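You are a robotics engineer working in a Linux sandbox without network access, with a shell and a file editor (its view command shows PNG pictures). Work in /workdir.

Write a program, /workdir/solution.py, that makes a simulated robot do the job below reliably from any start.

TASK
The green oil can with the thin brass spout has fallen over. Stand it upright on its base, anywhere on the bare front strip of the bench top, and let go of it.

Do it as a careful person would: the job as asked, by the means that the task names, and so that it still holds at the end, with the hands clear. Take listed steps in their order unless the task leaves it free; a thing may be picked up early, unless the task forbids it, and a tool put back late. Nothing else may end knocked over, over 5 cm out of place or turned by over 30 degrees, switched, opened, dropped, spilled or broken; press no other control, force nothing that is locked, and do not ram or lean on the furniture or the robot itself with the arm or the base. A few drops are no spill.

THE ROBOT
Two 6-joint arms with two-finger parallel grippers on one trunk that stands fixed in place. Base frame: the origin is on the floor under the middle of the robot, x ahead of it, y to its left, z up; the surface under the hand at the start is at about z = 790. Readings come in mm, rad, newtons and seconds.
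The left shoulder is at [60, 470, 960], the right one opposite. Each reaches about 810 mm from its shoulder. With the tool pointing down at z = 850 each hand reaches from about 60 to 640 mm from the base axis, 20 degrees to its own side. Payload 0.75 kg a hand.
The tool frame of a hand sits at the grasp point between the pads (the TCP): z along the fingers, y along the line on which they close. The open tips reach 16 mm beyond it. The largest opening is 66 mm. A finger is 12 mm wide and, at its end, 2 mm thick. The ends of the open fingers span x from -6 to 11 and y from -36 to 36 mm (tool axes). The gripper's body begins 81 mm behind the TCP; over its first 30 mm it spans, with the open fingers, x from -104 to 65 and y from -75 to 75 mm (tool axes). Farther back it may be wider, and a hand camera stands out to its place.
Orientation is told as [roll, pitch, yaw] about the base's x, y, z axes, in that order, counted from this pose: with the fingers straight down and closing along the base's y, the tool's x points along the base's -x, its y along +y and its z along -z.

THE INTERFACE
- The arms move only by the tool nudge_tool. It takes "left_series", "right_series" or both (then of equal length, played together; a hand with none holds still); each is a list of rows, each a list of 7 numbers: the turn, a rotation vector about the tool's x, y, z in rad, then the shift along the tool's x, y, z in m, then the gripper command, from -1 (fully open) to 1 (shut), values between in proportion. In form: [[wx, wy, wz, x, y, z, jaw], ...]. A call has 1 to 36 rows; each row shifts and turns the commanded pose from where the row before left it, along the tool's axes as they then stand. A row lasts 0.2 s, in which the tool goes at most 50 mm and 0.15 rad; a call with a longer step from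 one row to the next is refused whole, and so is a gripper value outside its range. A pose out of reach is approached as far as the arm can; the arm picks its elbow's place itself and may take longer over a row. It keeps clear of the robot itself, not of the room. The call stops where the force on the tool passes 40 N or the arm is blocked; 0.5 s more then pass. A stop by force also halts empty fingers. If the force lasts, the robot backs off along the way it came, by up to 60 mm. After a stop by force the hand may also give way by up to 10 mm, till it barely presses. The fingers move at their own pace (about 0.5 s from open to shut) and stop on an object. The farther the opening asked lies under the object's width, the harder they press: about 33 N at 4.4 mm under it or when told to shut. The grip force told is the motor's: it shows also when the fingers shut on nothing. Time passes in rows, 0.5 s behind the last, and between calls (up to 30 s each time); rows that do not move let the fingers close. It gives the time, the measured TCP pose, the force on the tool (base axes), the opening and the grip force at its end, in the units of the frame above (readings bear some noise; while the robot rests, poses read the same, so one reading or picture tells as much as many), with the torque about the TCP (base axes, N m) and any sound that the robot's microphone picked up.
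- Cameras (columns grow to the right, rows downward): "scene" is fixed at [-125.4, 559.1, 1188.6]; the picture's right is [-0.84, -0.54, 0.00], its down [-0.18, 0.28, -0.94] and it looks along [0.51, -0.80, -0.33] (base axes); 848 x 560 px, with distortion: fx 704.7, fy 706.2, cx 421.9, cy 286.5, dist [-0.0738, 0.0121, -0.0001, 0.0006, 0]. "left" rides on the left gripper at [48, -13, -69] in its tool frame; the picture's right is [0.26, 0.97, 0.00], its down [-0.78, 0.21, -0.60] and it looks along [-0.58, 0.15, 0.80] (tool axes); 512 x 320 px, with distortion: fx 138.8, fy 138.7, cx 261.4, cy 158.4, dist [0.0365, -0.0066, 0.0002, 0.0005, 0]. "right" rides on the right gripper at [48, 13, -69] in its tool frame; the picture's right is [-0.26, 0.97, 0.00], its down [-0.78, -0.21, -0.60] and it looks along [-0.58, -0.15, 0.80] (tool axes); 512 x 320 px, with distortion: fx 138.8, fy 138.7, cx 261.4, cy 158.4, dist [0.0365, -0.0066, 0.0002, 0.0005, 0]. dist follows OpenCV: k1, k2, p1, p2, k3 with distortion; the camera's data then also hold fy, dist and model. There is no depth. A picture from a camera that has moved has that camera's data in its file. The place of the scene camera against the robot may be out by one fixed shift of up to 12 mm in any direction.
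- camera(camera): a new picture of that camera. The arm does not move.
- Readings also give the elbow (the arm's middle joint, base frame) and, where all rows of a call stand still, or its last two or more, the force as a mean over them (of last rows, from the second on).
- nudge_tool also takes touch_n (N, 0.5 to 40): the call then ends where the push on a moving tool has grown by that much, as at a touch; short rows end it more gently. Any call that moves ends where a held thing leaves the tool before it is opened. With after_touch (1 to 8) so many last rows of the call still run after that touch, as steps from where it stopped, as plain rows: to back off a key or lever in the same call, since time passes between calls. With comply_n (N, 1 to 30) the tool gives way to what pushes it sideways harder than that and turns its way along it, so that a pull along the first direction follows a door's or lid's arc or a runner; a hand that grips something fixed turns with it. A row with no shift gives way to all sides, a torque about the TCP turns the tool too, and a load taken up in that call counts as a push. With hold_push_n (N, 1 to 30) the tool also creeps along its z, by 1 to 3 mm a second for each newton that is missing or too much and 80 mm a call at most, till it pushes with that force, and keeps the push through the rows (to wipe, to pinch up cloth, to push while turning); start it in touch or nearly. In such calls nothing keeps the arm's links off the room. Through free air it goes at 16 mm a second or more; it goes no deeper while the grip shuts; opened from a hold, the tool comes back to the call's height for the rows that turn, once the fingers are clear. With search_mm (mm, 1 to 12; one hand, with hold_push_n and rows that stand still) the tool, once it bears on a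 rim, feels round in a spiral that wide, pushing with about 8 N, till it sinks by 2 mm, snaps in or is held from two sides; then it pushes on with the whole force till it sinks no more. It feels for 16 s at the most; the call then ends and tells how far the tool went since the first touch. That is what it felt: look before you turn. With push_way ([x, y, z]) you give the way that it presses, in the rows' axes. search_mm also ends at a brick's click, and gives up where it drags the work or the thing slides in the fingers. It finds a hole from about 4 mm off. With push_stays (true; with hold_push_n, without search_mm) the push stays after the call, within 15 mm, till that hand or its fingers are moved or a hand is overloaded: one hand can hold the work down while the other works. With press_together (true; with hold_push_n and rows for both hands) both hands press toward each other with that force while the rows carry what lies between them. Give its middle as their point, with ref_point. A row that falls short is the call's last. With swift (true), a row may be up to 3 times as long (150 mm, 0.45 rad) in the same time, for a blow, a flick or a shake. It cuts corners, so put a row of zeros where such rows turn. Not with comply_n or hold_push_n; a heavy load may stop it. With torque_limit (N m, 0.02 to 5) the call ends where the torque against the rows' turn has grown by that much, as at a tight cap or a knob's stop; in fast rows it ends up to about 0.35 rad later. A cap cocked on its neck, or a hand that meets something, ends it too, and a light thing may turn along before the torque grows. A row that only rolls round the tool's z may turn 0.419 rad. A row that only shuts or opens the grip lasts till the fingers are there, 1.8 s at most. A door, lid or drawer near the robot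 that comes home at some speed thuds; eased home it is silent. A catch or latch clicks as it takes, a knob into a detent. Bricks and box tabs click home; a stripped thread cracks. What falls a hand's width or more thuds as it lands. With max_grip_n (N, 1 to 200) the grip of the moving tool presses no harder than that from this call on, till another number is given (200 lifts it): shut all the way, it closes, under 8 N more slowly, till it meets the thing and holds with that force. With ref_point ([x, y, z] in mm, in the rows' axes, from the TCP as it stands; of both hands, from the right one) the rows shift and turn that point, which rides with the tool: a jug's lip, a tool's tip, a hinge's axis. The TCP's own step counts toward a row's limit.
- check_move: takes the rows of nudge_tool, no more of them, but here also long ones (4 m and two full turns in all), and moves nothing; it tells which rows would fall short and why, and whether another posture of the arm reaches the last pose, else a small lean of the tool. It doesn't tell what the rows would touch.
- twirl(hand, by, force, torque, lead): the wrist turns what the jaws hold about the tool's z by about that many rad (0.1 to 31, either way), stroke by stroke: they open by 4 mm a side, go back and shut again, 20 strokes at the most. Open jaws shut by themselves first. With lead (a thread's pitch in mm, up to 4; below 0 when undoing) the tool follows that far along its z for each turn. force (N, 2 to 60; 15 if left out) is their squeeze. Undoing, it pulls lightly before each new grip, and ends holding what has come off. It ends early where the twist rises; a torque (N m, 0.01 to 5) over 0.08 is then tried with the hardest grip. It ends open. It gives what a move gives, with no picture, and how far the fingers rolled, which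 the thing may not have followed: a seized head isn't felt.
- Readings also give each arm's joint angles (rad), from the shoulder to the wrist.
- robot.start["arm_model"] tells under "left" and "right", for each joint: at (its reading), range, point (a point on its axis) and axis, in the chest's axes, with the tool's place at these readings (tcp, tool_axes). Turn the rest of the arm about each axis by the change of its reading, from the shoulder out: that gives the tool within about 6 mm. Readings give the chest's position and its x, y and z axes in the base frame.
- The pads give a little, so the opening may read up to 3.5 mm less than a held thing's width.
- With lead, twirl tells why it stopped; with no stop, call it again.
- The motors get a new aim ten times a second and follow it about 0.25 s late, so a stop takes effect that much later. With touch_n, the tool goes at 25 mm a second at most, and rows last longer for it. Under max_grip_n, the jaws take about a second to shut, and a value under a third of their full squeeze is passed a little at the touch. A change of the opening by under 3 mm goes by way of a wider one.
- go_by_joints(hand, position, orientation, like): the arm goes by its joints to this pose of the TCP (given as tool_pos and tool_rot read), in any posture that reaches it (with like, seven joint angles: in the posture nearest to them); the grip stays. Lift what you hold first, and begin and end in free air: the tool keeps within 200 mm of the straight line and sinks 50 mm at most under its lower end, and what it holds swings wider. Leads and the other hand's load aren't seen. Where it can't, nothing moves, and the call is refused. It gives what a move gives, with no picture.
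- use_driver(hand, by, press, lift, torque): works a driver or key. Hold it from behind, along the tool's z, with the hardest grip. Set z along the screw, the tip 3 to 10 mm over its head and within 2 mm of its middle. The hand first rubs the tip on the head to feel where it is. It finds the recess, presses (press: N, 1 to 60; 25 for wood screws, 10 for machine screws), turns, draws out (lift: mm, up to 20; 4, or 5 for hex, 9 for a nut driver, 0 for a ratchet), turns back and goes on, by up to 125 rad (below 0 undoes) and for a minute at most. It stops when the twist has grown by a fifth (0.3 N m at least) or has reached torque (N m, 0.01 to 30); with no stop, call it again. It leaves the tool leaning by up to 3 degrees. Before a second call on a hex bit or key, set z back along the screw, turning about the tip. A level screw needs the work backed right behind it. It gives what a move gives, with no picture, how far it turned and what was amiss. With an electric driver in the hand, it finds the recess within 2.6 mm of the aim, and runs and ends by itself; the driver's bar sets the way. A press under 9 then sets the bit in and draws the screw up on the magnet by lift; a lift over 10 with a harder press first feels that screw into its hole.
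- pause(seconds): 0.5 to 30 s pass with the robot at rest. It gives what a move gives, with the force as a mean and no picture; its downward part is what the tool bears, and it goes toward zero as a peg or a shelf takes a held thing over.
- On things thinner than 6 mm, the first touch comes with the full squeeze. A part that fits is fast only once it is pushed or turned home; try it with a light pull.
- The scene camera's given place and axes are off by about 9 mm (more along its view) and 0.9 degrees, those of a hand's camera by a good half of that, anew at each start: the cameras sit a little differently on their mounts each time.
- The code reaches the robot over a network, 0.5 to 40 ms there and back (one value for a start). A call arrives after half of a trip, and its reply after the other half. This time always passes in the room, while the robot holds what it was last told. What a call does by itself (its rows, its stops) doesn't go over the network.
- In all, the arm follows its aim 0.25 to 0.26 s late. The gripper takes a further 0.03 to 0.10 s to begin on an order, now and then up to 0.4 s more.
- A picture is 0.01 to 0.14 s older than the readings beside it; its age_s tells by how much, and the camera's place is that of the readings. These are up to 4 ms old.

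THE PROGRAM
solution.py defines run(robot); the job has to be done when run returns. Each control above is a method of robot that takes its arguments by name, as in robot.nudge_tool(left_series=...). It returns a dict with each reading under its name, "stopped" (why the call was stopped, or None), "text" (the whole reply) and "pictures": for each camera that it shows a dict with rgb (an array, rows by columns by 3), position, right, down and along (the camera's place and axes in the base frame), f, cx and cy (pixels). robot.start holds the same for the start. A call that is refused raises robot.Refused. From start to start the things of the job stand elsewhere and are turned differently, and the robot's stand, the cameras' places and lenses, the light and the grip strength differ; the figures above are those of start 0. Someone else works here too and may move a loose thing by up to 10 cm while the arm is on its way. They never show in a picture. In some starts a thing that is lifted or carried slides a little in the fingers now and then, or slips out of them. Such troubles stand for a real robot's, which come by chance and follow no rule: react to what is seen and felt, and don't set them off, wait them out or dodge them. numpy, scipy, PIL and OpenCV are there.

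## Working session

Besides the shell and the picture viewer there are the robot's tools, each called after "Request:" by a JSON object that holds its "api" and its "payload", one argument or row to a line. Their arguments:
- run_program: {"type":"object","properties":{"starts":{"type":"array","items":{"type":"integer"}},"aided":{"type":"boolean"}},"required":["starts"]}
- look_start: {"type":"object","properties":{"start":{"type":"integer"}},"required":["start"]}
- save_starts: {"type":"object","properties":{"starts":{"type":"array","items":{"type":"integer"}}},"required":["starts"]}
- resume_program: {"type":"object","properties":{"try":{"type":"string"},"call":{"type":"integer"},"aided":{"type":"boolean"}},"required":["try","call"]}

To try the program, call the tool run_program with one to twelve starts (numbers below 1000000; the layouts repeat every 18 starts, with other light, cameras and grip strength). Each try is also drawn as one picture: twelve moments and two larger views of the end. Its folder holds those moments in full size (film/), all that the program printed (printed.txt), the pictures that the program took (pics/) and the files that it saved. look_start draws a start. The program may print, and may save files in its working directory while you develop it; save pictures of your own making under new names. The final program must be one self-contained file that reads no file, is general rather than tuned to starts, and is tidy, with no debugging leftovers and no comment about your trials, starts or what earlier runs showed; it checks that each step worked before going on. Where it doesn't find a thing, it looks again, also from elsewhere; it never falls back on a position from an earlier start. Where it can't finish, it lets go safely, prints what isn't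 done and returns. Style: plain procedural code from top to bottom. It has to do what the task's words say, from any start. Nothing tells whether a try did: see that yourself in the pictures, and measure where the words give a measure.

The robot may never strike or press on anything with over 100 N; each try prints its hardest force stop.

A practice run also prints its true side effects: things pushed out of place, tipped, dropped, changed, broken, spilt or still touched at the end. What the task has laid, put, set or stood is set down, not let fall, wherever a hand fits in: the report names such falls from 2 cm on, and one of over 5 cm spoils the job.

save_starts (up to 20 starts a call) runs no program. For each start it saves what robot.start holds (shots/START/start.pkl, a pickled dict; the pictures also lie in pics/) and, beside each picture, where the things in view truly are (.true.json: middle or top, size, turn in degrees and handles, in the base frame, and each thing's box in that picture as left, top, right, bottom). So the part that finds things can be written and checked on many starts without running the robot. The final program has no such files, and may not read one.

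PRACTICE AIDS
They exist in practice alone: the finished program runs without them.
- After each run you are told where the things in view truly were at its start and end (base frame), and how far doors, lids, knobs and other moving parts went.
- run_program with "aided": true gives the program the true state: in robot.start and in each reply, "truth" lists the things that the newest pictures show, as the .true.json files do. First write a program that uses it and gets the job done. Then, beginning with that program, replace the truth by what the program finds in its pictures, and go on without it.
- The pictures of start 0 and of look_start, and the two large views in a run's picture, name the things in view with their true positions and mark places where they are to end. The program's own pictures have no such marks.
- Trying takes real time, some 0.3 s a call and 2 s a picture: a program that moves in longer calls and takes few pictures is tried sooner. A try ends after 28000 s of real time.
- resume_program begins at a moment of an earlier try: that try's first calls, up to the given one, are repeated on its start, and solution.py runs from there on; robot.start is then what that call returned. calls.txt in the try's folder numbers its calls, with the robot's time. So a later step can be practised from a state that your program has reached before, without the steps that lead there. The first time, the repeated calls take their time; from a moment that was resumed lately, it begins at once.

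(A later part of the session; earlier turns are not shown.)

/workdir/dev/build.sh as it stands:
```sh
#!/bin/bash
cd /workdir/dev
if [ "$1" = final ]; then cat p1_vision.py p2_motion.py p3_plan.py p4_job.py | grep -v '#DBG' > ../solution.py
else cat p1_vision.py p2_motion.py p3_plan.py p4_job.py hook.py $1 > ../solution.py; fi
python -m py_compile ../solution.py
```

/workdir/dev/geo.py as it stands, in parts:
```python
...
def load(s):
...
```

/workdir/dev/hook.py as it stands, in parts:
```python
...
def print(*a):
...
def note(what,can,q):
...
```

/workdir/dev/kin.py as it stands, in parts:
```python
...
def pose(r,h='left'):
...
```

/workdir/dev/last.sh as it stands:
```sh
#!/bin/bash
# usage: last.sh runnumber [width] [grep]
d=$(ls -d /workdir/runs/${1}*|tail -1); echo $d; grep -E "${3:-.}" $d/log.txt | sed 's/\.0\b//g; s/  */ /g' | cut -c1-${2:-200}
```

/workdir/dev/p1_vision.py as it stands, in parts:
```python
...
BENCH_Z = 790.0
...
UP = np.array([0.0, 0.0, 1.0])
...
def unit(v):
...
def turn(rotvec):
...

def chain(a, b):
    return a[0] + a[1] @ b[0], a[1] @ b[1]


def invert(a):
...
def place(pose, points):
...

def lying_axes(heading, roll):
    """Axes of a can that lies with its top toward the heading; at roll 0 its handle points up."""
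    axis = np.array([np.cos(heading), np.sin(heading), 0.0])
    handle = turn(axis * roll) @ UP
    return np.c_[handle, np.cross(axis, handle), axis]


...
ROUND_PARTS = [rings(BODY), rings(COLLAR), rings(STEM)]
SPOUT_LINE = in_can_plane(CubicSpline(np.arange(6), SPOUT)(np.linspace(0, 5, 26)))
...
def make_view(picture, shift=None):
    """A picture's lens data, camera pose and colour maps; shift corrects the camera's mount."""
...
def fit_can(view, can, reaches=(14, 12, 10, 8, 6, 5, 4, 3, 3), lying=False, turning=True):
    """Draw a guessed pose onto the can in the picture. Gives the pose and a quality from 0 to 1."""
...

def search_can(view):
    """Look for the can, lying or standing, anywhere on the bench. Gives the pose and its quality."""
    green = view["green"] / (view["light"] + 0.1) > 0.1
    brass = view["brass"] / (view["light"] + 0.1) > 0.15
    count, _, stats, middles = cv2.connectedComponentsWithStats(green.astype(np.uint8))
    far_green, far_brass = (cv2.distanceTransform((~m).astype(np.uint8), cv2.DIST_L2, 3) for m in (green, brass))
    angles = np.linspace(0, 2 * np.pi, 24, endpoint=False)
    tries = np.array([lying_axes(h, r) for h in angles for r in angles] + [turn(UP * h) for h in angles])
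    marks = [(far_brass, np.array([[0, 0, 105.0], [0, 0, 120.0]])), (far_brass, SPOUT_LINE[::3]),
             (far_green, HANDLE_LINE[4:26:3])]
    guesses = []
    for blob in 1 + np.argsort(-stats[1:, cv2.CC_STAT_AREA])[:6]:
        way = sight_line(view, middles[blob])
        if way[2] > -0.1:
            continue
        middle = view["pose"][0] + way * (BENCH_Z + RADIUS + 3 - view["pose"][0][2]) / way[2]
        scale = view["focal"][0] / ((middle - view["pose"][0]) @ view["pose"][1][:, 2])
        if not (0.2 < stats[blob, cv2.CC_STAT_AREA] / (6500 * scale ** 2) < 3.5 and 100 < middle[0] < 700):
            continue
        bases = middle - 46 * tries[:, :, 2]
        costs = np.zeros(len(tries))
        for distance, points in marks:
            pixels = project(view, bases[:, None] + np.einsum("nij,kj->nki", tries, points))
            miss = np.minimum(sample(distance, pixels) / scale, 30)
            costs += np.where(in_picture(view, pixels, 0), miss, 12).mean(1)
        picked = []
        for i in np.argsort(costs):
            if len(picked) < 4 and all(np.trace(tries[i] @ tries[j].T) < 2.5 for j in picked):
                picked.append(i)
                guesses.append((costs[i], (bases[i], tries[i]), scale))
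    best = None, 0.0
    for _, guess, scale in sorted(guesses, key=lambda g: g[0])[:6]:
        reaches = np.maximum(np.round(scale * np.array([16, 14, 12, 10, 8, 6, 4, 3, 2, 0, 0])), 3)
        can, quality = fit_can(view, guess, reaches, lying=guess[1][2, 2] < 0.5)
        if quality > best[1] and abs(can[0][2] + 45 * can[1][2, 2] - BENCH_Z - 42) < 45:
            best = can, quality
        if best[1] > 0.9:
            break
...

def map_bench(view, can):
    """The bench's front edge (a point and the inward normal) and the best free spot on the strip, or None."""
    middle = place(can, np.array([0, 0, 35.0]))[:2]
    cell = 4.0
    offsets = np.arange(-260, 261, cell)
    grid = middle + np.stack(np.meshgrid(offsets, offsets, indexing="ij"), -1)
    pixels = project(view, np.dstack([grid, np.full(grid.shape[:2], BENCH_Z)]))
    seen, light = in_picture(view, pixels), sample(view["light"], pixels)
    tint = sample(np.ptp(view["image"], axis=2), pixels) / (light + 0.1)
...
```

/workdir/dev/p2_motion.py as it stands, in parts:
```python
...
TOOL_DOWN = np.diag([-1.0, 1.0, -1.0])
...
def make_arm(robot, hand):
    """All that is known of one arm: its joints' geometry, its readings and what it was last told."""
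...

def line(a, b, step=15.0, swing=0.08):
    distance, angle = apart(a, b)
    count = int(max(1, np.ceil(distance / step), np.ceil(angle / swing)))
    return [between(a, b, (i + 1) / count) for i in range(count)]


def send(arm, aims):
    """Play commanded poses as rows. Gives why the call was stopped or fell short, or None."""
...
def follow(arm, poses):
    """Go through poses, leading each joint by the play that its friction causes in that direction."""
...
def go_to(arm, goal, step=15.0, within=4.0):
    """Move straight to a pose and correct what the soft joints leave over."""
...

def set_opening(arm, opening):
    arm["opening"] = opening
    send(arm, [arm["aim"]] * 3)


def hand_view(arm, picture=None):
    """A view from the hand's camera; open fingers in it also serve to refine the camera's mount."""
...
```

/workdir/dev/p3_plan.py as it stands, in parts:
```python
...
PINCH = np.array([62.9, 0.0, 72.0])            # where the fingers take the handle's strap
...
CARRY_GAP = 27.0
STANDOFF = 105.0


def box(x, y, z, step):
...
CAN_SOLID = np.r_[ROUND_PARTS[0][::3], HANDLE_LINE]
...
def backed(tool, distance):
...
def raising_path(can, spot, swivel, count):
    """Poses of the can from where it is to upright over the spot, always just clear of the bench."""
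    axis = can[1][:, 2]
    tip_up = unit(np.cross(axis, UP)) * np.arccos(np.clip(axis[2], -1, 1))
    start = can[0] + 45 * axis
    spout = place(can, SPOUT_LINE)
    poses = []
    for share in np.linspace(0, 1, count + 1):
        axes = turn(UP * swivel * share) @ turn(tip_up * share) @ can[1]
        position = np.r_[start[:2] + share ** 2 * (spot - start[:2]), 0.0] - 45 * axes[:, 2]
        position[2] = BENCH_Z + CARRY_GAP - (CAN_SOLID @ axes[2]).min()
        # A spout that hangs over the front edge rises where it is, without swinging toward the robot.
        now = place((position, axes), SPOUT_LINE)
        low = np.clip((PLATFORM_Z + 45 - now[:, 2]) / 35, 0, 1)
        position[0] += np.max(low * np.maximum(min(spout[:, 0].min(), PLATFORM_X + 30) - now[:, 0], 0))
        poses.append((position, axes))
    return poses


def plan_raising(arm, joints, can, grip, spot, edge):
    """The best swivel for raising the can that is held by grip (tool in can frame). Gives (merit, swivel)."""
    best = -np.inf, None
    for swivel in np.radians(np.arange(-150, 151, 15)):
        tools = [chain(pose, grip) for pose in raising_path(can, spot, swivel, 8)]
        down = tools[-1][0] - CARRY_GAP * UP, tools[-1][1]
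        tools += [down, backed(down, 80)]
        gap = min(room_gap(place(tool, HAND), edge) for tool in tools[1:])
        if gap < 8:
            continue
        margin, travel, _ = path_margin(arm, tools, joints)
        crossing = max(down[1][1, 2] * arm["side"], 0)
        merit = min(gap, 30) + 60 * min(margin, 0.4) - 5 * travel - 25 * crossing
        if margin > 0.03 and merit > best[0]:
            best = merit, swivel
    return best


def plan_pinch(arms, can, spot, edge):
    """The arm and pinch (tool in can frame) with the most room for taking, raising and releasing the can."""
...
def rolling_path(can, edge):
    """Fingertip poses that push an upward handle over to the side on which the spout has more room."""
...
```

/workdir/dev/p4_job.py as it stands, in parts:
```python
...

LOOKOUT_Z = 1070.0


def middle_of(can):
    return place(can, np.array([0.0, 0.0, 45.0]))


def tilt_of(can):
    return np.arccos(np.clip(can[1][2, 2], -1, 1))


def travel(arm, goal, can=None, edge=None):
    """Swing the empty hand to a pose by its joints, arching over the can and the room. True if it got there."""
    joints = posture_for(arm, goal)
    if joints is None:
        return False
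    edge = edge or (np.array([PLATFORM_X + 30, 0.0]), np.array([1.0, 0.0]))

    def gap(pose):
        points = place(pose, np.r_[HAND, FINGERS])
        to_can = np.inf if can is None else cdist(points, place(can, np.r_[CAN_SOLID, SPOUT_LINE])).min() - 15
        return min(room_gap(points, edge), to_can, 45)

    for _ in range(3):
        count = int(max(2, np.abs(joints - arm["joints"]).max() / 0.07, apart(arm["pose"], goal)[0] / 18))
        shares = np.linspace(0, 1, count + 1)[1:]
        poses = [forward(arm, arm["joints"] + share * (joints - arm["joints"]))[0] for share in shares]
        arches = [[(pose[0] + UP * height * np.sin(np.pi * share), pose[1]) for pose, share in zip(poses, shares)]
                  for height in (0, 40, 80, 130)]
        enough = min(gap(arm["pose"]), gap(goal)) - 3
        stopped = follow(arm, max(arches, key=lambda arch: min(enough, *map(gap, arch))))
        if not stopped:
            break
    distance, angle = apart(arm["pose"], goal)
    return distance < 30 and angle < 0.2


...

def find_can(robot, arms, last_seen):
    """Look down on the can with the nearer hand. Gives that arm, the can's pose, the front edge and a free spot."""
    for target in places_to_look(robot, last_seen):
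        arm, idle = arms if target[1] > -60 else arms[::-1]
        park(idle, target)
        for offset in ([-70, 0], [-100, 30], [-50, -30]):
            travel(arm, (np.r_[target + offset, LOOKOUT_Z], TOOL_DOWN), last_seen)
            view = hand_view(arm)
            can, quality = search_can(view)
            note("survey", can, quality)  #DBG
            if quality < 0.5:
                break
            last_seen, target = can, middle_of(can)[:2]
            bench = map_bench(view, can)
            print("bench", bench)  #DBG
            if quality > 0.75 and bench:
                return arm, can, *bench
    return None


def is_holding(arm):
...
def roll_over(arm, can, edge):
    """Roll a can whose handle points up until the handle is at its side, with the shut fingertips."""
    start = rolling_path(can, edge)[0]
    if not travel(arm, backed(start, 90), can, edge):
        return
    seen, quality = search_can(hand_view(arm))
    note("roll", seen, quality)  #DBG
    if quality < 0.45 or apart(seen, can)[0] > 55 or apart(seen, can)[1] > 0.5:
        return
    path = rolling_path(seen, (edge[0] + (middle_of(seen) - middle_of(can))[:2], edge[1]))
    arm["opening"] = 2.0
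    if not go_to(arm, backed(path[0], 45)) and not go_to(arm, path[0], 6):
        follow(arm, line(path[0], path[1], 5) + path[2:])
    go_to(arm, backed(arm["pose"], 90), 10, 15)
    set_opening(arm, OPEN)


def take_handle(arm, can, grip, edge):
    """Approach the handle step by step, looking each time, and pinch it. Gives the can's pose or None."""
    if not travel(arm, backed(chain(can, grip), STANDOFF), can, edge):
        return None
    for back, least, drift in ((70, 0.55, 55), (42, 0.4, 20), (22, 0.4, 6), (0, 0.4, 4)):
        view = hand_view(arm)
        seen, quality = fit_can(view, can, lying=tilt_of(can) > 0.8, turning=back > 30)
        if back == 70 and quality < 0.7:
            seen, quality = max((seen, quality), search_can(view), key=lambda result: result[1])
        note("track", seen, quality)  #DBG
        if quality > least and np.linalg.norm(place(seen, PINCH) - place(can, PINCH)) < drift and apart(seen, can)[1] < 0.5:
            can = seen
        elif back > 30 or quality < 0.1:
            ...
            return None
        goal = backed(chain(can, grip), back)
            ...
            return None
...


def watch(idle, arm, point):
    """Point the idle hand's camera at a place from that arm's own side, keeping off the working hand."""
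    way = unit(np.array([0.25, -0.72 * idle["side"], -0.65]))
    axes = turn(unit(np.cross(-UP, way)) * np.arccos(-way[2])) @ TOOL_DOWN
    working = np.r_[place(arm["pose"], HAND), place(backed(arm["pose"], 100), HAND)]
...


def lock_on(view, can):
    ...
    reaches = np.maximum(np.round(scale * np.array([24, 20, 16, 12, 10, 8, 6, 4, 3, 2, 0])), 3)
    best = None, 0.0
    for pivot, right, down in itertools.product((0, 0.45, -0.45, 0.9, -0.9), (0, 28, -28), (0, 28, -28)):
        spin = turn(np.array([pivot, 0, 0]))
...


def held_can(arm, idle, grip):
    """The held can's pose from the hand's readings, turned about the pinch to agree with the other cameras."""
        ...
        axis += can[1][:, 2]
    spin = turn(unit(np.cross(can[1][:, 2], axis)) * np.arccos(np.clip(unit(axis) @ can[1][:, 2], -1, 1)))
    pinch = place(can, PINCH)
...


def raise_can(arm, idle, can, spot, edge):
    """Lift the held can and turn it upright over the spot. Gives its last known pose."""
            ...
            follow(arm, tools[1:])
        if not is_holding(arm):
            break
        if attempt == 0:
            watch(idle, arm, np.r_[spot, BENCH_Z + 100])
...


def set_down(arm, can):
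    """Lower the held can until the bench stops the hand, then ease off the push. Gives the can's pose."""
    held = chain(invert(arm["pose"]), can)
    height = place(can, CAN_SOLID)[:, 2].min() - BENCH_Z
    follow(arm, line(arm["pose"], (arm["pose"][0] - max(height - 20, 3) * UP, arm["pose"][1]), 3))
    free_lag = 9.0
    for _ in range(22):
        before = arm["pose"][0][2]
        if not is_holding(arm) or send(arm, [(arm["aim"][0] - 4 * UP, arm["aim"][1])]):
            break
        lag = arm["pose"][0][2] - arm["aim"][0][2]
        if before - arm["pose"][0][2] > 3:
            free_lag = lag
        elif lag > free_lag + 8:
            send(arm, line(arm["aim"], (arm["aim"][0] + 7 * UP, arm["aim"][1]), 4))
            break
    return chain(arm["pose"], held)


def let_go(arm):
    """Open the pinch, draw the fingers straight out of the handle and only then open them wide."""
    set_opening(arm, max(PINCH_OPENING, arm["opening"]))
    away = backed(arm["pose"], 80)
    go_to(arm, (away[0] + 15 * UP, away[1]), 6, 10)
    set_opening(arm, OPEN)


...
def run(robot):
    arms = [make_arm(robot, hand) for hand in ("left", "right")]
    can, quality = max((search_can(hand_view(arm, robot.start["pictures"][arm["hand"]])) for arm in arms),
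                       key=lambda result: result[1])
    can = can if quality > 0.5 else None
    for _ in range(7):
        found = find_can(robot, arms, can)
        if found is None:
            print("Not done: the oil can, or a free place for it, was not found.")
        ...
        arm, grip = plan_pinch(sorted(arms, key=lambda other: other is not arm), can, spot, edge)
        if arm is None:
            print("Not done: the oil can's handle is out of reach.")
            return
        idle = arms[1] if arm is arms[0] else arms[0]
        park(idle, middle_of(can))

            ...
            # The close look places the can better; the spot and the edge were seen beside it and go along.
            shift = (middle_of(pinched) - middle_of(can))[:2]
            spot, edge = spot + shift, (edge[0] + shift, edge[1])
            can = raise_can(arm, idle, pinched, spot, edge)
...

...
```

```bash
cd /workdir/dev; ./last.sh 013_start2 150 "^rel|swivel|fused"; ./last.sh 013_start13 150 "^rel|swivel|fused"
```

```text
/workdir/runs/013_start2
swivel 1.8325957145940461
rel [0. 0. 0.] [0. 0. 0.] tilt 91 low -1 36 w 3 lagz 20
rel [0.2 0.8 1.8] [-0.7 -0.4 0.4] tilt 91 low 5 41 w 3.4 lagz 21
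rel [-0.2 0.7 1.9] [-0.9 0.1 -0.1] tilt 91 low 17 50 w 3.4 lagz 21
rel [0.1 1.2 1.6] [-1. -0.9 0.3] tilt 80 low 15 76 w 3.4 lagz 1
rel [0. 1. 2.9] [-1.5 -1.3 -1.2] tilt 69 low 15 98 w 3.4 lagz 1
rel [ 0.2 -1.4 1.6] [-1.3 -1.1 -0.8] tilt 58 low 15 118 w 3.4 lagz 19
rel [ 0.2 -3.4 0.4] [-0.5 -1.3 -2.1] tilt 47 low 11 129 w 3.4 lagz 21
rel [ 0.5 -3.3 -0.3] [-1.1 -1.3 -1.6] tilt 36 low 12 142 w 3.4 lagz 20
rel [ 0.5 -3.6 -0.6] [-0.6 -0.9 -1.9] tilt 25 low 12 150 w 3 lagz 19
rel [ 1.2 -4. -2.1] [-0.7 -1. -2. ] tilt 15 low 14 154 w 3 lagz 17
rel [-0.4 -6.2 -6.6] [ 0.8 -0.8 -2.3] tilt 9 low 11 150 w 3 lagz 14
rel [ 2.5 -5.5 -7.2] [ 0.1 -0.5 -1.9] tilt 9 low 12 151 w 3 lagz 14
fused q=1.00 mid=[356.4 123.8 850.2] tilt=8 err=[ 2.1 -1.4 -2. ] [-2.3 -0.2 -1.3]
swivel 0
rel [0. 0. 0.] [0. 0. 0.] tilt 9 low 26 165 w 3 lagz 19
rel [0.5 0.2 0.4] [0.1 0.7 0.2] tilt 9 low 27 166 w 3 lagz 18
rel [-1.5 -0.3 1.2] [-0.5 0.1 -1.3] tilt 1 low 26 162 w 3 lagz 1
rel [-3.2 0.3 1.1] [-0.2 0.4 -0.7] tilt 1 low 26 162 w 3 lagz 1
fused q=1.00 mid=[351.8 120.6 859. ] tilt=1 err=[ 1.3 -1.4 -1.6] [ 1.9 -0.7 -1.4]
rel [-0.6 -0.2 0.2] [ 0.6 0.2 -0.7] tilt 2 low 22 159 w 3.4 lagz 0
rel [-1.9 -1. 0.7] [ 0.8 -0.5 -1.4] tilt 2 low 19 155 w 3.4 lagz -1
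rel [-0.5 -0.2 0.3] [ 0.1 -0.1 -0.8] tilt 2 low 14 151 w 3.4 lagz 0
rel [-2.1 -0.8 0.7] [ 0.5 0.3 -1.7] tilt 2 low 12 148 w 3.4 lagz -2
rel [-0.4 -0.1 0.3] [-0.1 -0.4 -0.9] tilt 2 low 7 144 w 3.4 lagz -1
rel [-2.6 -0.8 0.4] [ 0.4 -0. -1.2] tilt 2 low 4 140 w 3.4 lagz -2
rel [-0.2 -0. -0.6] [ 0.5 0.5 -0.7] tilt 2 low 1 138 w 3.4 lagz -3
rel [-0.8 0.3 -0.5] [-0.1 0.3 -1. ] tilt 1 low 0 136 w 3 lagz -4
rel [-1.3 1. -0.7] [ 0.6 -0.6 -1.5] tilt 0 low 0 135 w 3 lagz -6
rel [-0.7 1.9 -1.9] [ 1. -1. -1.6] tilt 1 low 0 136 w 3 lagz -10
rel [ 0.4 3.8 -2.4] [ 1.2 -1.7 -1.1] tilt 3 low 0 137 w 3 lagz -13
rel [ 0.3 3.2 -2.6] [ 1.1 -1. -0.7] tilt 3 low 0 137 w 3 lagz -6
/workdir/runs/013_start13
swivel 1.8325957145940461
rel [0. 0. 0.] [0. 0. 0.] tilt 91 low 0 37 w 3.3 lagz 18
rel [ 0. -0.3 3.2] [ 0.1 -0.3 0.2] tilt 91 low -1 30 w 3.3 lagz 19
rel [-0.5 0.1 9.2] [ 0.7 -0.7 -1. ] tilt 91 low -1 15 w 3.7 lagz 19
rel [ 3.8 -2.4 12.1] [ 0.2 -1.5 0.4] tilt 84 low 1 32 w 4 lagz -1
rel [ 4.4 -2.4 14.5] [-0.4 -1.9 0.2] tilt 73 low 0 60 w 4.2 lagz -1
rel [ 4.8 -3.9 15.9] [-1.1 -1.6 0. ] tilt 62 low 0 88 w 4.4 lagz 1
rel [ 4.8 -5.2 16.1] [-1.1 -1.4 -1.6] tilt 51 low 4 116 w 4.6 lagz 1
rel [ 4.1 -5.9 15.6] [-0.4 -2.5 -4. ] tilt 39 low 1 128 w 4.6 lagz 26
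rel [ 5.5 -6.4 11.1] [-1.2 -4. -4.5] tilt 29 low 7 142 w 4.2 lagz 25
rel [ 6. -6.1 10.2] [-1.1 -6.4 -5.6] tilt 18 low 13 152 w 4 lagz 23
rel [ 7.8 -6.1 9.1] [ -2.3 -10.5 -5.4] tilt 9 low 12 151 w 4 lagz 22
rel [ 7.5 -7. 9.7] [ -2.3 -10.6 -6.5] tilt 9 low 13 152 w 4 lagz 22
fused q=1.00 mid=[409.9 103.9 847.7] tilt=7 err=[-9.6 -5. -8.3] [ -1.6 2.3 -19.5]
swivel 0
rel [0. 0. 0.] [0. 0. 0.] tilt 9 low 28 167 w 4 lagz 27
rel [ 0.5 0.7 -0.2] [-0.3 -0.7 0.5] tilt 9 low 28 167 w 4 lagz 26
rel [ 0.3 0.2 -0.7] [ 0.4 -0.9 0.5] tilt 3 low 27 164 w 4 lagz 3
rel [-0.1 -0.4 -0.7] [ 0.9 -0.8 -0.2] tilt 3 low 27 164 w 4 lagz 2
fused q=1.00 mid=[408.7 100.5 856.8] tilt=2 err=[-11. -5.2 -8.2] [ -1. 0.8 -18.9]
rel [ 0.5 0.3 -1. ] [ 0.5 -1.4 -0.1] tilt 3 low 25 162 w 4 lagz 1
rel [ 0.4 -0.1 -0.2] [ 0.3 -0.8 0.1] tilt 3 low 21 158 w 4 lagz -1
rel [ 0.3 -0.2 -1. ] [ 0.4 -0.7 -0. ] tilt 3 low 17 154 w 4 lagz 0
rel [ 0.5 -0.1 -0.5] [ 0.1 -1.1 -0.1] tilt 3 low 14 151 w 4 lagz -2
rel [ 0.5 -0. -0.2] [-0.3 -1. -0.3] tilt 3 low 10 147 w 4 lagz -2
rel [ 0.5 0. -0.5] [-0.2 -1.2 -0. ] tilt 3 low 6 143 w 4 lagz -2
rel [ 0.5 0. -0.5] [-0.5 -1.2 0.2] tilt 3 low 2 139 w 4 lagz -2
rel [ 0.9 0.5 -1.8] [ 0.2 -2.1 0.6] tilt 3 low 0 137 w 3.7 lagz -3
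rel [ 0.2 2.2 -3.3] [-0.4 -1.8 0.5] tilt 2 low -1 136 w 3.5 lagz -4
rel [-0.6 3.5 -4.4] [-0.5 -2. 0. ] tilt 2 low 0 136 w 3.3 lagz -7
rel [-1.2 4.5 -4.8] [-0.6 -2.8 0.1] tilt 3 low 0 137 w 3.3 lagz -11
rel [ 0.2 5.1 -6.3] [ 0.1 -3.1 0.5] tilt 4 low 0 137 w 3.3 lagz -14
rel [ 0.1 4.8 -6.4] [ 0.3 -2.9 0.4] tilt 4 low 0 137 w 3.3 lagz -7
```

View /workdir/dev/m.png

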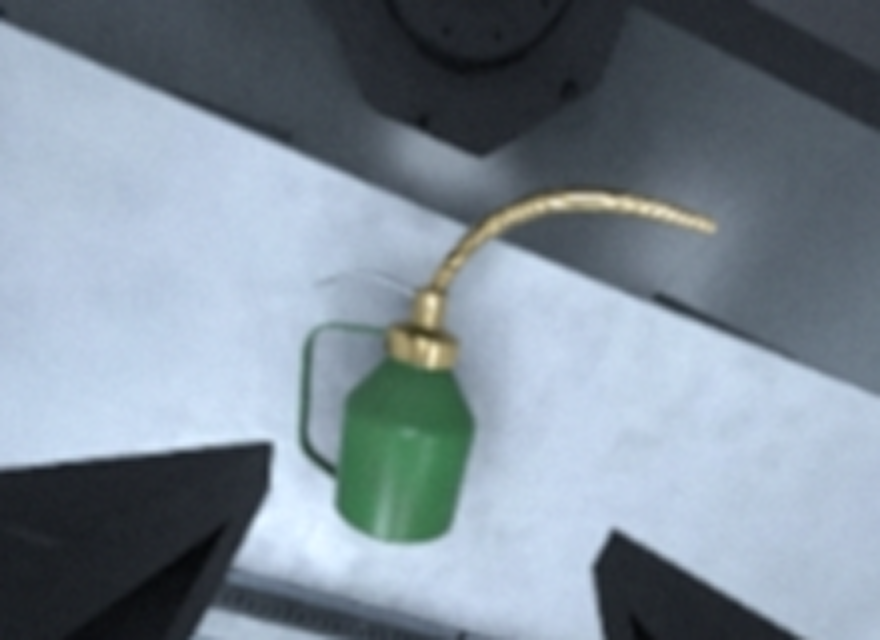

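```bash
cd /workdir/dev; grep -ho "w=[34]\.[0-9]/[0-9.]*" ../runs/012_start{7,1,2,3,4}/log.txt | awk -F/ '{print $2}' | awk 'NR%8==0' | tr '\n' ' '; echo
cat > test_cover.py <<'E'
exec(''.join(l for f in('p1_vision.py','p2_motion.py','p3_plan.py') for l in open(f) if '#DBG' not in l))
import geo,sys,time,types
d,o,t=geo.load(0);robot=types.SimpleNamespace(start=d);arms=[make_arm(robot,h) for h in('left','right')]
x,y,e=map(float,sys.argv[1:4])
edge=np.array([e,0]),np.array([1.,0])
for rise in eval(sys.argv[4]):
  for sgn in (1,-1):
    out=[]
    for h in range(0,360,30):
        R=lying_axes(np.radians(h),sgn*np.radians(90-rise));can=np.array([x,y,828.5])-35*R[:,2],R
        sp=place(can,SPOUT_LINE)
        if sp[:,0].max()>e+250: out.append('   .  ');continue
        t0=time.time();a,g=plan_pinch(arms,can,np.array([x,y]),edge)
        out.append('  --  ' if a is None else f"{a['hand'][0]}{'+' if g[1][2,0]>0 else '-'}{np.arcsin(-g[1][2,2]):.2f}")
    print(x,y,rise,sgn,' '.join(out),flush=True)
E
(python test_cover.py 350 120 235 "(-27,-9,15)" > c1.txt & python test_cover.py 400 70 285 "(-27,-9,15)" > c2.txt; wait); cat c1.txt c2.txt
```

```text
33.3 21.4 21.3 22.4 22.4 20.8 30.9 30.4 
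350.0 120.0 -27 1    .     --     --     --   l+0.66 l+0.66 l+0.59 l-0.30 l-0.30 l-0.55    .      .  
350.0 120.0 -27 -1    .      .      .   l-0.55   --   l-0.30 r+0.59 l+0.66 r+0.66   --     --     --  
350.0 120.0 -9 1    .     --     --   l-0.42 l+0.66 l-0.30 l+0.66 l-0.30 l-0.30 l-0.42    .      .  
350.0 120.0 -9 -1    .      .      .   l-0.55 l-0.42 l-0.30 l+0.66 l+0.66 r+0.66   --     --     --  
350.0 120.0 15 1    .   l-0.30 l-0.42 l+0.66 l-0.30 l+0.66 l+0.66 l+0.66 l+0.66 l-0.30    .      .  
350.0 120.0 15 -1    .      .      .   l+0.66 l-0.42 l-0.42 l+0.66 l+0.66 l+0.66 l-0.42 l-0.30 l-0.30
400.0 70.0 -27 1    .     --     --     --   l+0.66 l+0.59 l+0.66 l+0.66 l+0.66 l-0.30    .      .  
400.0 70.0 -27 -1    .      .      .   l-0.30 l+0.59 r+0.66 r+0.66 r-0.42 r+0.66   --     --     --  
400.0 70.0 -9 1    .     --     --   l+0.66 l+0.66 l-0.30 l+0.66 l+0.66 l+0.66 r-0.42    .      .  
400.0 70.0 -9 -1    .      .      .   l+0.66 l-0.42 r+0.66 r+0.66 r-0.42 r+0.66   --     --     --  
400.0 70.0 15 1    .   l+0.59 l-0.42 l+0.73 l-0.42 l+0.66 l+0.66 l+0.66 l-0.55 r+0.66    .      .  
400.0 70.0 15 -1    .      .      .   l+0.73 l+0.73 l+0.66 l+0.66 l+0.66 l-0.30   --     --     --  
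```

```bash
cd /workdir/dev; python - <<'E'
s=open('p1_vision.py').read()
old=s[s.index("    best = None, 0.0\n    for _, guess, scale in sorted"):s.index("def map_bench")]
new='''
    def fitted(guess):
        scale = view["focal"][0] / ((guess[0] - view["pose"][0]) @ view["pose"][1][:, 2])
        reaches = np.maximum(np.round(scale * np.array([16, 14, 12, 10, 8, 6, 4, 3, 2, 0, 0])), 3)
        can, quality = fit_can(view, guess, np.minimum(reaches, 30), lying=guess[1][2, 2] < 0.5)
        return (can, quality) if abs(middle_of(can)[2] - BENCH_Z - 42) < 45 else (None, 0.0)

    best = best_of(fitted(guess) for _, guess in sorted(guesses, key=lambda g: g[0])[:6])
    if best[1] < 0.3:
        return best
    # Seen square on, the handle and the spout look much alike at two rolls.
    return best_of([best] + [fitted((best[0][0], best[0][1] @ turn(UP * roll))) for roll in (0.25, -0.25, 0.55, -0.55)])


'''
s=s.replace(old,new)
s=s.replace("guesses.append((costs[i], (bases[i], tries[i]), scale))","guesses.append((costs[i], (bases[i], tries[i])))")
s=s.replace('''def search_can(view):''','''def best_of(fits, enough=0.97):
    """The best of some (pose, quality) pairs, or the first that is good enough."""
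    best = None, 0.0
    for fit in fits:
        best = max(best, fit, key=lambda result: result[1])
        if best[1] > enough:
            break
    return best


def search_can(view):''')
s=s.replace('''def lying_axes(''','''def middle_of(can):
    return place(can, np.array([0.0, 0.0, 45.0]))


def tilt_of(can):
    return np.arccos(np.clip(can[1][2, 2], -1, 1))


def lying_axes(''')
open('p1_vision.py','w').write(s)
s=open('p4_job.py').read()
s=s[:s.index("def middle_of")]+s[s.index("def travel"):]
open('p4_job.py','w').write(s)
E
cat > test_surv.py <<'E'
from p1_vision import *
import json,sys,glob,pickle,time,geo
from PIL import Image
np.set_printoptions(suppress=True,precision=1)
for f in sys.argv[1:]:
    d=f[:f.rindex('/')]
    def pic(n):
        p=json.load(open(n+'.json'));p['rgb']=np.array(Image.open(n+'.png').convert('RGB'));return p
    p0=pic(d+'/000_left');print(list(p0)[:14])
    t0=time.time();c,q=search_can(make_view(pic(f[:-4])));print(f,q,middle_of(c),np.degrees(np.arcsin(c[1][2,0])),time.time()-t0)
E
python test_surv.py ../runs/012_start5/pics/004_left.png; python test_find.py | head -24
```

```text
['position', 'right', 'down', 'along', 'f', 'cx', 'cy', 'fy', 'dist', 'model', 'age_s', 'rgb']
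../runs/012_start5/pics/004_left.png 0.9630000000000001 [401.5  63.2 807.5] -3.89053520898763 1.053889513015747
  0 s q=0.85 [9. 3. 4.]          0.9 0.9s | m0.89 l q=1.00 [-2.  1. -5.]       7.0 0.9s | m0.93 r q=0.00                         0.2s |
  1 s q=0.85 [  5. -14.  -1.]    1.3 1.0s | m0.89 l q=0.99 [ 5.  0. -4.]       7.6 0.6s | m0.91 r q=0.92 [ 27.  -4. -14.]    2.7 1.0s |
  2 s q=0.85 [17.  5. 12.]       0.9 1.0s | m0.69 l q=0.70 [-1. -7. -4.]      76.0 1.0s | m0.94 r q=0.98 [38.  7. -9.]       4.2 0.6s |
  3 s q=0.87 [19.  4. -7.]       0.4 1.0s | m0.74 l q=1.00 [ 6. 14. -8.]       5.7 1.0s | m0.65 r q=0.31 [ 415. -552.    7.] 142.6 0.8s |
  4 s q=0.79 [-5. -0. -1.]       0.4 1.1s | m0.98 l q=0.95 [17. 16. -4.]       2.6 1.4s | m0.96 r q=0.93 [-11.   7.   4.]    4.5 1.1s |
  5 s q=0.79 [-13.   7. -12.]    0.9 1.1s | m0.91 l q=0.95 [ 2.  1. -5.]       5.2 1.4s | m0.85 r q=0.98 [ -7.  -3. -11.]    6.1 0.8s |
  6 s q=0.80 [-10.  11.   2.]    0.9 1.3s | m0.89 l q=0.98 [ 8.  9. -7.]       4.9 1.0s | m0.98 r q=0.95 [  3.  -3. -18.]    6.5 0.8s |
  7 s q=0.72 [ 1.  3. -7.]       2.8 0.8s | m0.89 l q=0.93 [  7.  13. -18.]    7.9 1.0s | m0.94 r q=0.60 [-3.  3.  4.]       4.6 1.0s |
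  8 s q=0.85 [-24.  10.  -8.]    2.2 0.9s | m0.72 l q=1.00 [ 3. -5. -2.]       4.4 0.7s | m0.96 r q=0.24 [ 16. -23.  18.]   92.2 0.4s |
  9 s q=0.73 [-13.  11.   2.]    1.4 0.8s | m0.87 l q=0.98 [15. 10. -4.]       2.2 0.8s | m0.96 r q=0.34 [ 292. -515.   -1.]  72.0 1.0s |
 10 s q=0.71 [23. 16. -6.]       1.1 1.0s | m0.74 l q=0.94 [-7. -9.  1.]       6.3 1.0s | m0.94 r q=0.97 [17. 10. -1.]       2.6 0.8s |
 11 s q=0.76 [-10.  20.  -4.]    0.9 0.8s | m0.76 l q=0.98 [ 12. -19.  -3.]    9.4 0.6s | m0.94 r q=0.73 [ 2. -5. -8.]       5.1 0.8s |
 12 s q=0.97 [16. -5.  1.]       1.6 0.9s | m0.93 l q=0.99 [ 0. -5. -1.]       4.6 0.7s | m0.98 r q=0.97 [-0.  6. -4.]       2.1 0.8s |
 13 s q=0.60 [70. 32. 44.]       3.3 0.8s | m0.96 l q=1.00 [18. 15. -2.]       0.9 0.8s | m0.93 r q=0.68 [31. 17. -4.]      19.7 0.8s |
 14 s q=0.79 [ -8.   5. -21.]    1.6 1.0s | m0.83 l q=0.99 [ 2. -7. -7.]       6.9 1.0s | m0.98 r q=0.26 [35.  7.  1.]     111.3 0.3s |
 15 s q=0.75 [-15.  -3.  16.]    1.3 0.8s | m0.78 l q=0.50 [ 3.  2. -9.]      97.3 1.1s | m0.96 r q=0.85 [ 2.  7. -4.]       2.5 0.8s |
 16 s q=0.61 [-13.  16.  -4.]    0.5 0.8s | m0.85 l q=0.99 [-2.  2. -5.]       5.1 0.8s | m0.83 r q=0.46 [ 313. -532.   17.]  27.6 1.0s |
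 17 s q=0.46 [39.  9. 39.]       2.3 0.8s | m0.89 l q=0.90 [ -0.   4. -10.]   16.3 1.0s | m0.93 r q=0.94 [ 2.  0. -9.]       1.8 0.8s |
 18 s q=0.82 [23. -0. 11.]       1.3 0.8s | m0.91 l q=0.98 [-6.  1. -6.]       5.0 1.0s | m0.89 r q=0.24 [38. -6. 19.]      82.3 0.3s |
 19 s q=0.88 [-3. -9.  3.]       0.8 1.1s | m0.83 l q=0.97 [ 0.  8. -1.]       7.7 0.6s | m0.89 r q=0.95 [ 17.  -7. -18.]    3.6 1.1s |
 20 s q=0.19 [-17.  13.  13.]   36.2 0.7s | m0.80 l q=0.85 [ 4. -5. -3.]       3.4 1.0s | m0.93 r q=0.91 [34.  4.  0.]       4.7 1.0s |
 21 s q=0.91 [ -0. -12.  -3.]    1.3 1.0s | m0.89 l q=1.00 [ 6. 13. -4.]       6.6 0.7s | m0.83 r q=0.29 [ 414. -559.   18.] 140.0 0.3s |
 22 s q=0.65 [-15.  14.   6.]    1.5 0.9s | m0.91 l q=0.98 [ 8. 12. -0.]       4.2 0.8s | m0.93 r q=0.96 [-17.   5.  -3.]    5.4 1.0s |
 23 s q=0.80 [-15.   7.  -9.]    0.7 0.8s | m0.91 l q=0.98 [ 2. -0. -6.]       4.7 1.4s | m0.93 r q=0.95 [-20.  -7. -20.]    7.2 0.8s |
```

```bash
cd /workdir/dev; python - <<'E'
s=open('p4_job.py').read()

s=s.replace('''def find_can(robot, arms, last_seen):
    """Look down on the can with the nearer hand. Gives that arm, the can's pose, the front edge and a free spot."""
''','''def find_can(robot, arms, last_seen, offsets):
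    """Look down on the can with the nearer hand. Gives that arm, the can's pose, the front edge and a free spot."""
''')
s=s.replace("for offset in ([-70, 0], [-100, 30], [-50, -30]):","for offset in offsets:")
s=s.replace("LOOKOUT_Z = 1070.0\n","LOOKOUT_Z = 1070.0\nLOOKOUT_OFFSETS = np.array([[-70.0, 0.0], [-90.0, 50.0], [-50.0, -50.0]])\n")
s=s.replace('''    for _ in range(7):
        found = find_can(robot, arms, can)
''','''    for attempt in range(8):
        found = find_can(robot, arms, can, np.roll(LOOKOUT_OFFSETS, -attempt, axis=0))
''')
s=s.replace('''        if arm is None:
            print("Not done: the oil can's handle is out of reach.")
            return
''','''        if arm is None:
            print("No way was found to take the oil can by its handle; looking again.")
            continue
''')
s=s.replace('''    can, quality = max((search_can(hand_view(arm, robot.start["pictures"][arm["hand"]])) for arm in arms),
                       key=lambda result: result[1])
''','''    can, quality = best_of(search_can(hand_view(arm, robot.start["pictures"][arm["hand"]])) for arm in arms)
''')
s=s.replace("seen, quality = max((seen, quality), search_can(view), key=lambda result: result[1])","seen, quality = best_of([(seen, quality), search_can(view)])")
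old=s[s.index("    best = None, 0.0\n    for pivot"):s.index("def held_can")]
new='''    guesses = []
    for pivot, right, down in itertools.product((0, 0.45, -0.45, 0.9, -0.9), (0, 28, -28), (0, 28, -28)):
        position, axes = turned_about(can, place(can, PINCH), pivot * can[1][:, 0])
        guesses.append((position + view["pose"][1] @ [right, down, 0], axes))
    return best_of((fit_can(view, guess, reaches) for guess in guesses), 0.7)


'''
s=s.replace(old,new)
old=s[s.index("    spin = turn(unit(np.cross(can[1][:, 2], axis))"):s.index("def raise_can")]
new='''    return turned_about(can, place(can, PINCH), swing(can[1][:, 2], axis))


'''
s=s.replace(old,new)
s=s.replace("axes = turn(unit(np.cross(-UP, way)) * np.arccos(-way[2])) @ TOOL_DOWN","axes = turn(swing(-UP, way)) @ TOOL_DOWN")
s=s.replace('''        if not is_holding(arm):
            break
        if attempt == 0:''','''        if not is_holding(arm):
            return chain(arm["pose"], invert(grip))
        if attempt == 0:''')
old=s[s.index("def set_down"):s.index("def let_go")]
new='''def set_down(arm, can):
    """Lower the held can until the bench stops the hand, then ease off the push. Gives the can's pose."""
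    held = chain(invert(arm["pose"]), can)
    height = place(can, CAN_SOLID)[:, 2].min() - BENCH_Z
    follow(arm, line(arm["pose"], (arm["pose"][0] - max(height - 20, 3) * UP, arm["pose"][1]), 3))
    free_lag = lag = 9.0
    for _ in range(22):
        before = arm["pose"][0][2]
        if not is_holding(arm) or lag > free_lag + 8 or push(arm, -4 * UP):
            break
        lag = arm["pose"][0][2] - arm["aim"][0][2]
        if before - arm["pose"][0][2] > 3:
            free_lag = lag
    can = chain(arm["pose"], held)
    if is_holding(arm) and 0.15 < tilt_of(can) < 0.8:
        # A can that still leans is tipped upright on its rim, turning in the pinch.
        rim = min(place(can, ROUND_PARTS[0]), key=lambda point: point[2])
        upright = turned_about(can, rim, swing(can[1][:, 2], UP))
        push(arm, place(upright, PINCH) - place(can, PINCH))
        can = upright
    push(arm, 7 * UP)
    return can


'''
s=s.replace(old,new)
s=s.replace('away = backed(arm["pose"], 80)','away = backed(arm["pose"], RETREAT)')
s=s.replace('''            shift = (middle_of(pinched) - middle_of(can))[:2]
''','''            shift = np.clip(middle_of(pinched) - middle_of(can), -20, 20)[:2]
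''')
s=s.replace("path = rolling_path(seen, (edge[0] + (middle_of(seen) - middle_of(can))[:2], edge[1]))","path = rolling_path(seen, (edge[0] + np.clip(middle_of(seen) - middle_of(can), -20, 20)[:2], edge[1]))")
open('p4_job.py','w').write(s)

s=open('p1_vision.py').read()
s=s.replace('''def chain(a, b):''','''def swing(a, b):
    """The rotation vector that takes direction a to direction b the shortest way."""
    return unit(np.cross(a, b)) * np.arccos(np.clip(unit(a) @ unit(b), -1, 1))


def turned_about(pose, point, vector):
    return point + turn(vector) @ (pose[0] - point), turn(vector) @ pose[1]


def chain(a, b):''')
open('p1_vision.py','w').write(s)

s=open('p2_motion.py').read()
s=s.replace("def line(a, b, step=15.0, swing=0.08):","def line(a, b, step=15.0, angle_step=0.08):").replace("np.ceil(angle / swing)","np.ceil(angle / angle_step)")
s=s.replace('''def set_opening(''','''def push(arm, shift):
    """Shift the commanded pose slowly, whether or not the hand can follow it."""
    return send(arm, line(arm["aim"], (arm["aim"][0] + shift, arm["aim"][1]), 4.1))


def set_opening(''')
open('p2_motion.py','w').write(s)

s=open('p3_plan.py').read()
s=s.replace("STANDOFF = 105.0\n","STANDOFF = 105.0\nRETREAT = 95.0\n").replace("backed(down, 80)","backed(down, RETREAT)")
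s=s.replace("    tip_up = unit(np.cross(axis, UP)) * np.arccos(np.clip(axis[2], -1, 1))\n","    tip_up = swing(axis, UP)\n")
open('p3_plan.py','w').write(s)
E
cat > exp.py <<'E'

def raise_can(arm, idle, can, spot, edge):
    grip = chain(invert(can), arm["pose"])
    swivel = plan_raising(arm, arm["joints"], can, grip, spot, edge)[1]
    tools = [chain(pose, grip) for pose in raising_path(can, spot, swivel, 30)]
    go_to(arm, tools[0], 5)
    follow(arm, tools[1:20])
    watch(idle, arm, np.r_[spot, BENCH_Z + 100])
    can = held_can(arm, idle, grip)
    note("fused", can, 1)
    return can
E
./build.sh exp.py
```

```text
(no output)
```

Request:
{"api": "run_program", "payload": {
  "starts": [0,5],
  "aided": true
}}

```text
start 0: the program ran to its end; ended at 66 s after 35 calls; force stops 0; side effects: none; picture: runs/014_start0/film.png
truly, at the start (base frame, mm): oil can middle [292.0, 140.0, 832.0], turned -82.0 degrees; assembly bench front strip top [360.0, -130.0, 790.0], turned -90.0 degrees; marker pen middle [360.0, -90.0, 799.0], turned -90.0 degrees; cap feed button middle [540.0, -195.0, 840.0], slid to -0.0 (shut 0.0, open 4.0); spring feed button middle [540.0, -247.0, 840.0], slid to -0.0 (shut 0.0, open 4.0); test button middle [540.0, -299.0, 840.0], slid to -0.0 (shut 0.0, open 4.0); belt switch middle [603.0, -195.0, 849.0], turned to 0.0 degrees (shut -50.0, open 50.0); reset button middle [540.0, -351.0, 840.0], slid to -0.0 (shut 0.0, open 4.0); air valve middle [603.0, -259.0, 849.0], turned to 90.0 degrees (shut 0.0, open 90.0); main switch middle [603.0, -323.0, 849.0], turned to 90.0 degrees (shut 0.0, open 90.0); emergency stop middle [598.0, -403.0, 862.0], slid to 0.0 (shut 0.0, open 8.0); wide-bore cylinder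 body middle [547.0, -502.0, 806.0], turned -90.0 degrees; tester guard lid middle [724.0, -320.0, 849.0], turned to -0.0 degrees (shut 0.0, open 100.0); fallen cylinder cap middle [667.0, 238.0, 795.0], turned -70.0 degrees; wide-bore cylinder body middle [603.0, -501.0, 806.0], turned 51.0 degrees; narrow-bore cylinder body middle [546.0, -564.0, 806.0], turned -43.0 degrees
truly, at the end (base frame, mm): oil can middle [362.0, 197.0, 883.0], turned -88.0 degrees; assembly bench front strip top [360.0, -130.0, 790.0], turned -90.0 degrees; marker pen middle [360.0, -90.0, 799.0], turned -90.0 degrees; test button middle [540.0, -299.0, 840.0], slid to -0.0 (shut 0.0, open 4.0); spring feed button middle [540.0, -247.0, 840.0], slid to -0.0 (shut 0.0, open 4.0); reset button middle [540.0, -351.0, 840.0], slid to -0.0 (shut 0.0, open 4.0); cap feed button middle [540.0, -195.0, 840.0], slid to -0.0 (shut 0.0, open 4.0); air valve middle [603.0, -259.0, 849.0], turned to 90.0 degrees (shut 0.0, open 90.0); main switch middle [603.0, -323.0, 849.0], turned to 90.0 degrees (shut 0.0, open 90.0); emergency stop middle [598.0, -403.0, 862.0], slid to 0.0 (shut 0.0, open 8.0); belt switch middle [603.0, -195.0, 849.0], turned to 0.0 degrees (shut -50.0, open 50.0); wide-bore cylinder body middle [547.0, -502.0, 806.0], turned -90.0 degrees
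truly, parts that move: cap feed button slides from 0 (shut) to 4 (open) mm: -0 at the start, -0 to -0 on the way, -0 at the end; spring feed button slides from 0 (shut) to 4 (open) mm: -0 at the start, -0 to -0 on the way, -0 at the end; test button slides from 0 (shut) to 4 (open) mm: -0 at the start, -0 to -0 on the way, -0 at the end; belt switch turns from -50 (shut) to 50 (open) degrees: 0 at the start, 0 to 0 on the way, 0 at the end; reset button slides from 0 (shut) to 4 (open) mm: -0 at the start, -0 to -0 on the way, -0 at the end; air valve turns from 0 (shut) to 90 (open) degrees: 90 at the start, 90 to 90 on the way, 90 at the end; main switch turns from 0 (shut) to 90 (open) degrees: 90 at the start, 90 to 90 on the way, 90 at the end; emergency stop slides from 0 (shut) to 8 (open) mm: 0 at the start, 0 to 0 on the way, 0 at the end
The oil can stands on the front strip.

start 5: the program ran to its end; ended at 144 s after 70 calls; force stops 0; side effects: none; picture: runs/014_start5/film.png
truly, at the start (base frame, mm): oil can middle [342.0, 90.0, 832.0], turned -82.0 degrees; assembly bench front strip top [410.0, -180.0, 790.0], turned -90.0 degrees; marker pen middle [410.0, -358.0, 799.0], turned -90.0 degrees; cap feed button middle [590.0, -245.0, 840.0], slid to -0.0 (shut 0.0, open 4.0); spring feed button middle [590.0, -297.0, 840.0], slid to -0.0 (shut 0.0, open 4.0); test button middle [590.0, -349.0, 840.0], slid to -0.0 (shut 0.0, open 4.0); belt switch middle [653.0, -245.0, 849.0], turned to 0.0 degrees (shut -50.0, open 50.0); fallen cylinder cap middle [717.0, 188.0, 795.0], turned -70.0 degrees; reset button middle [590.0, -401.0, 840.0], slid to -0.0 (shut 0.0, open 4.0); air valve middle [653.0, -309.0, 849.0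], turned to 90.0 degrees (shut 0.0, open 90.0)
truly, at the end (base frame, mm): oil can middle [437.0, 112.0, 883.0], turned 141.0 degrees; assembly bench front strip top [410.0, -180.0, 790.0], turned -90.0 degrees; fallen cylinder cap middle [717.0, 188.0, 795.0], turned -70.0 degrees; wide-bore cylinder body middle [823.0, 255.0, 829.0], turned -75.0 degrees; spring feed button middle [590.0, -297.0, 840.0], slid to -0.0 (shut 0.0, open 4.0); marker pen middle [410.0, -358.0, 799.0], turned -90.0 degrees
truly, parts that move: cap feed button slides from 0 (shut) to 4 (open) mm: -0 at the start, -0 to -0 on the way, -0 at the end; spring feed button slides from 0 (shut) to 4 (open) mm: -0 at the start, -0 to -0 on the way, -0 at the end; test button slides from 0 (shut) to 4 (open) mm: -0 at the start, -0 to -0 on the way, -0 at the end; belt switch turns from -50 (shut) to 50 (open) degrees: 0 at the start, 0 to 0 on the way, 0 at the end; reset button slides from 0 (shut) to 4 (open) mm: -0 at the start, -0 to -0 on the way, -0 at the end; air valve turns from 0 (shut) to 90 (open) degrees: 90 at the start, 90 to 90 on the way, 90 at the end; main switch turns from 0 (shut) to 90 (open) degrees: 90 at the start, 90 to 90 on the way, 90 at the end; emergency stop slides from 0 (shut) to 8 (open) mm: 0 at the start, 0 to 0 on the way, 0 at the end
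The oil can stands on the front strip.
```

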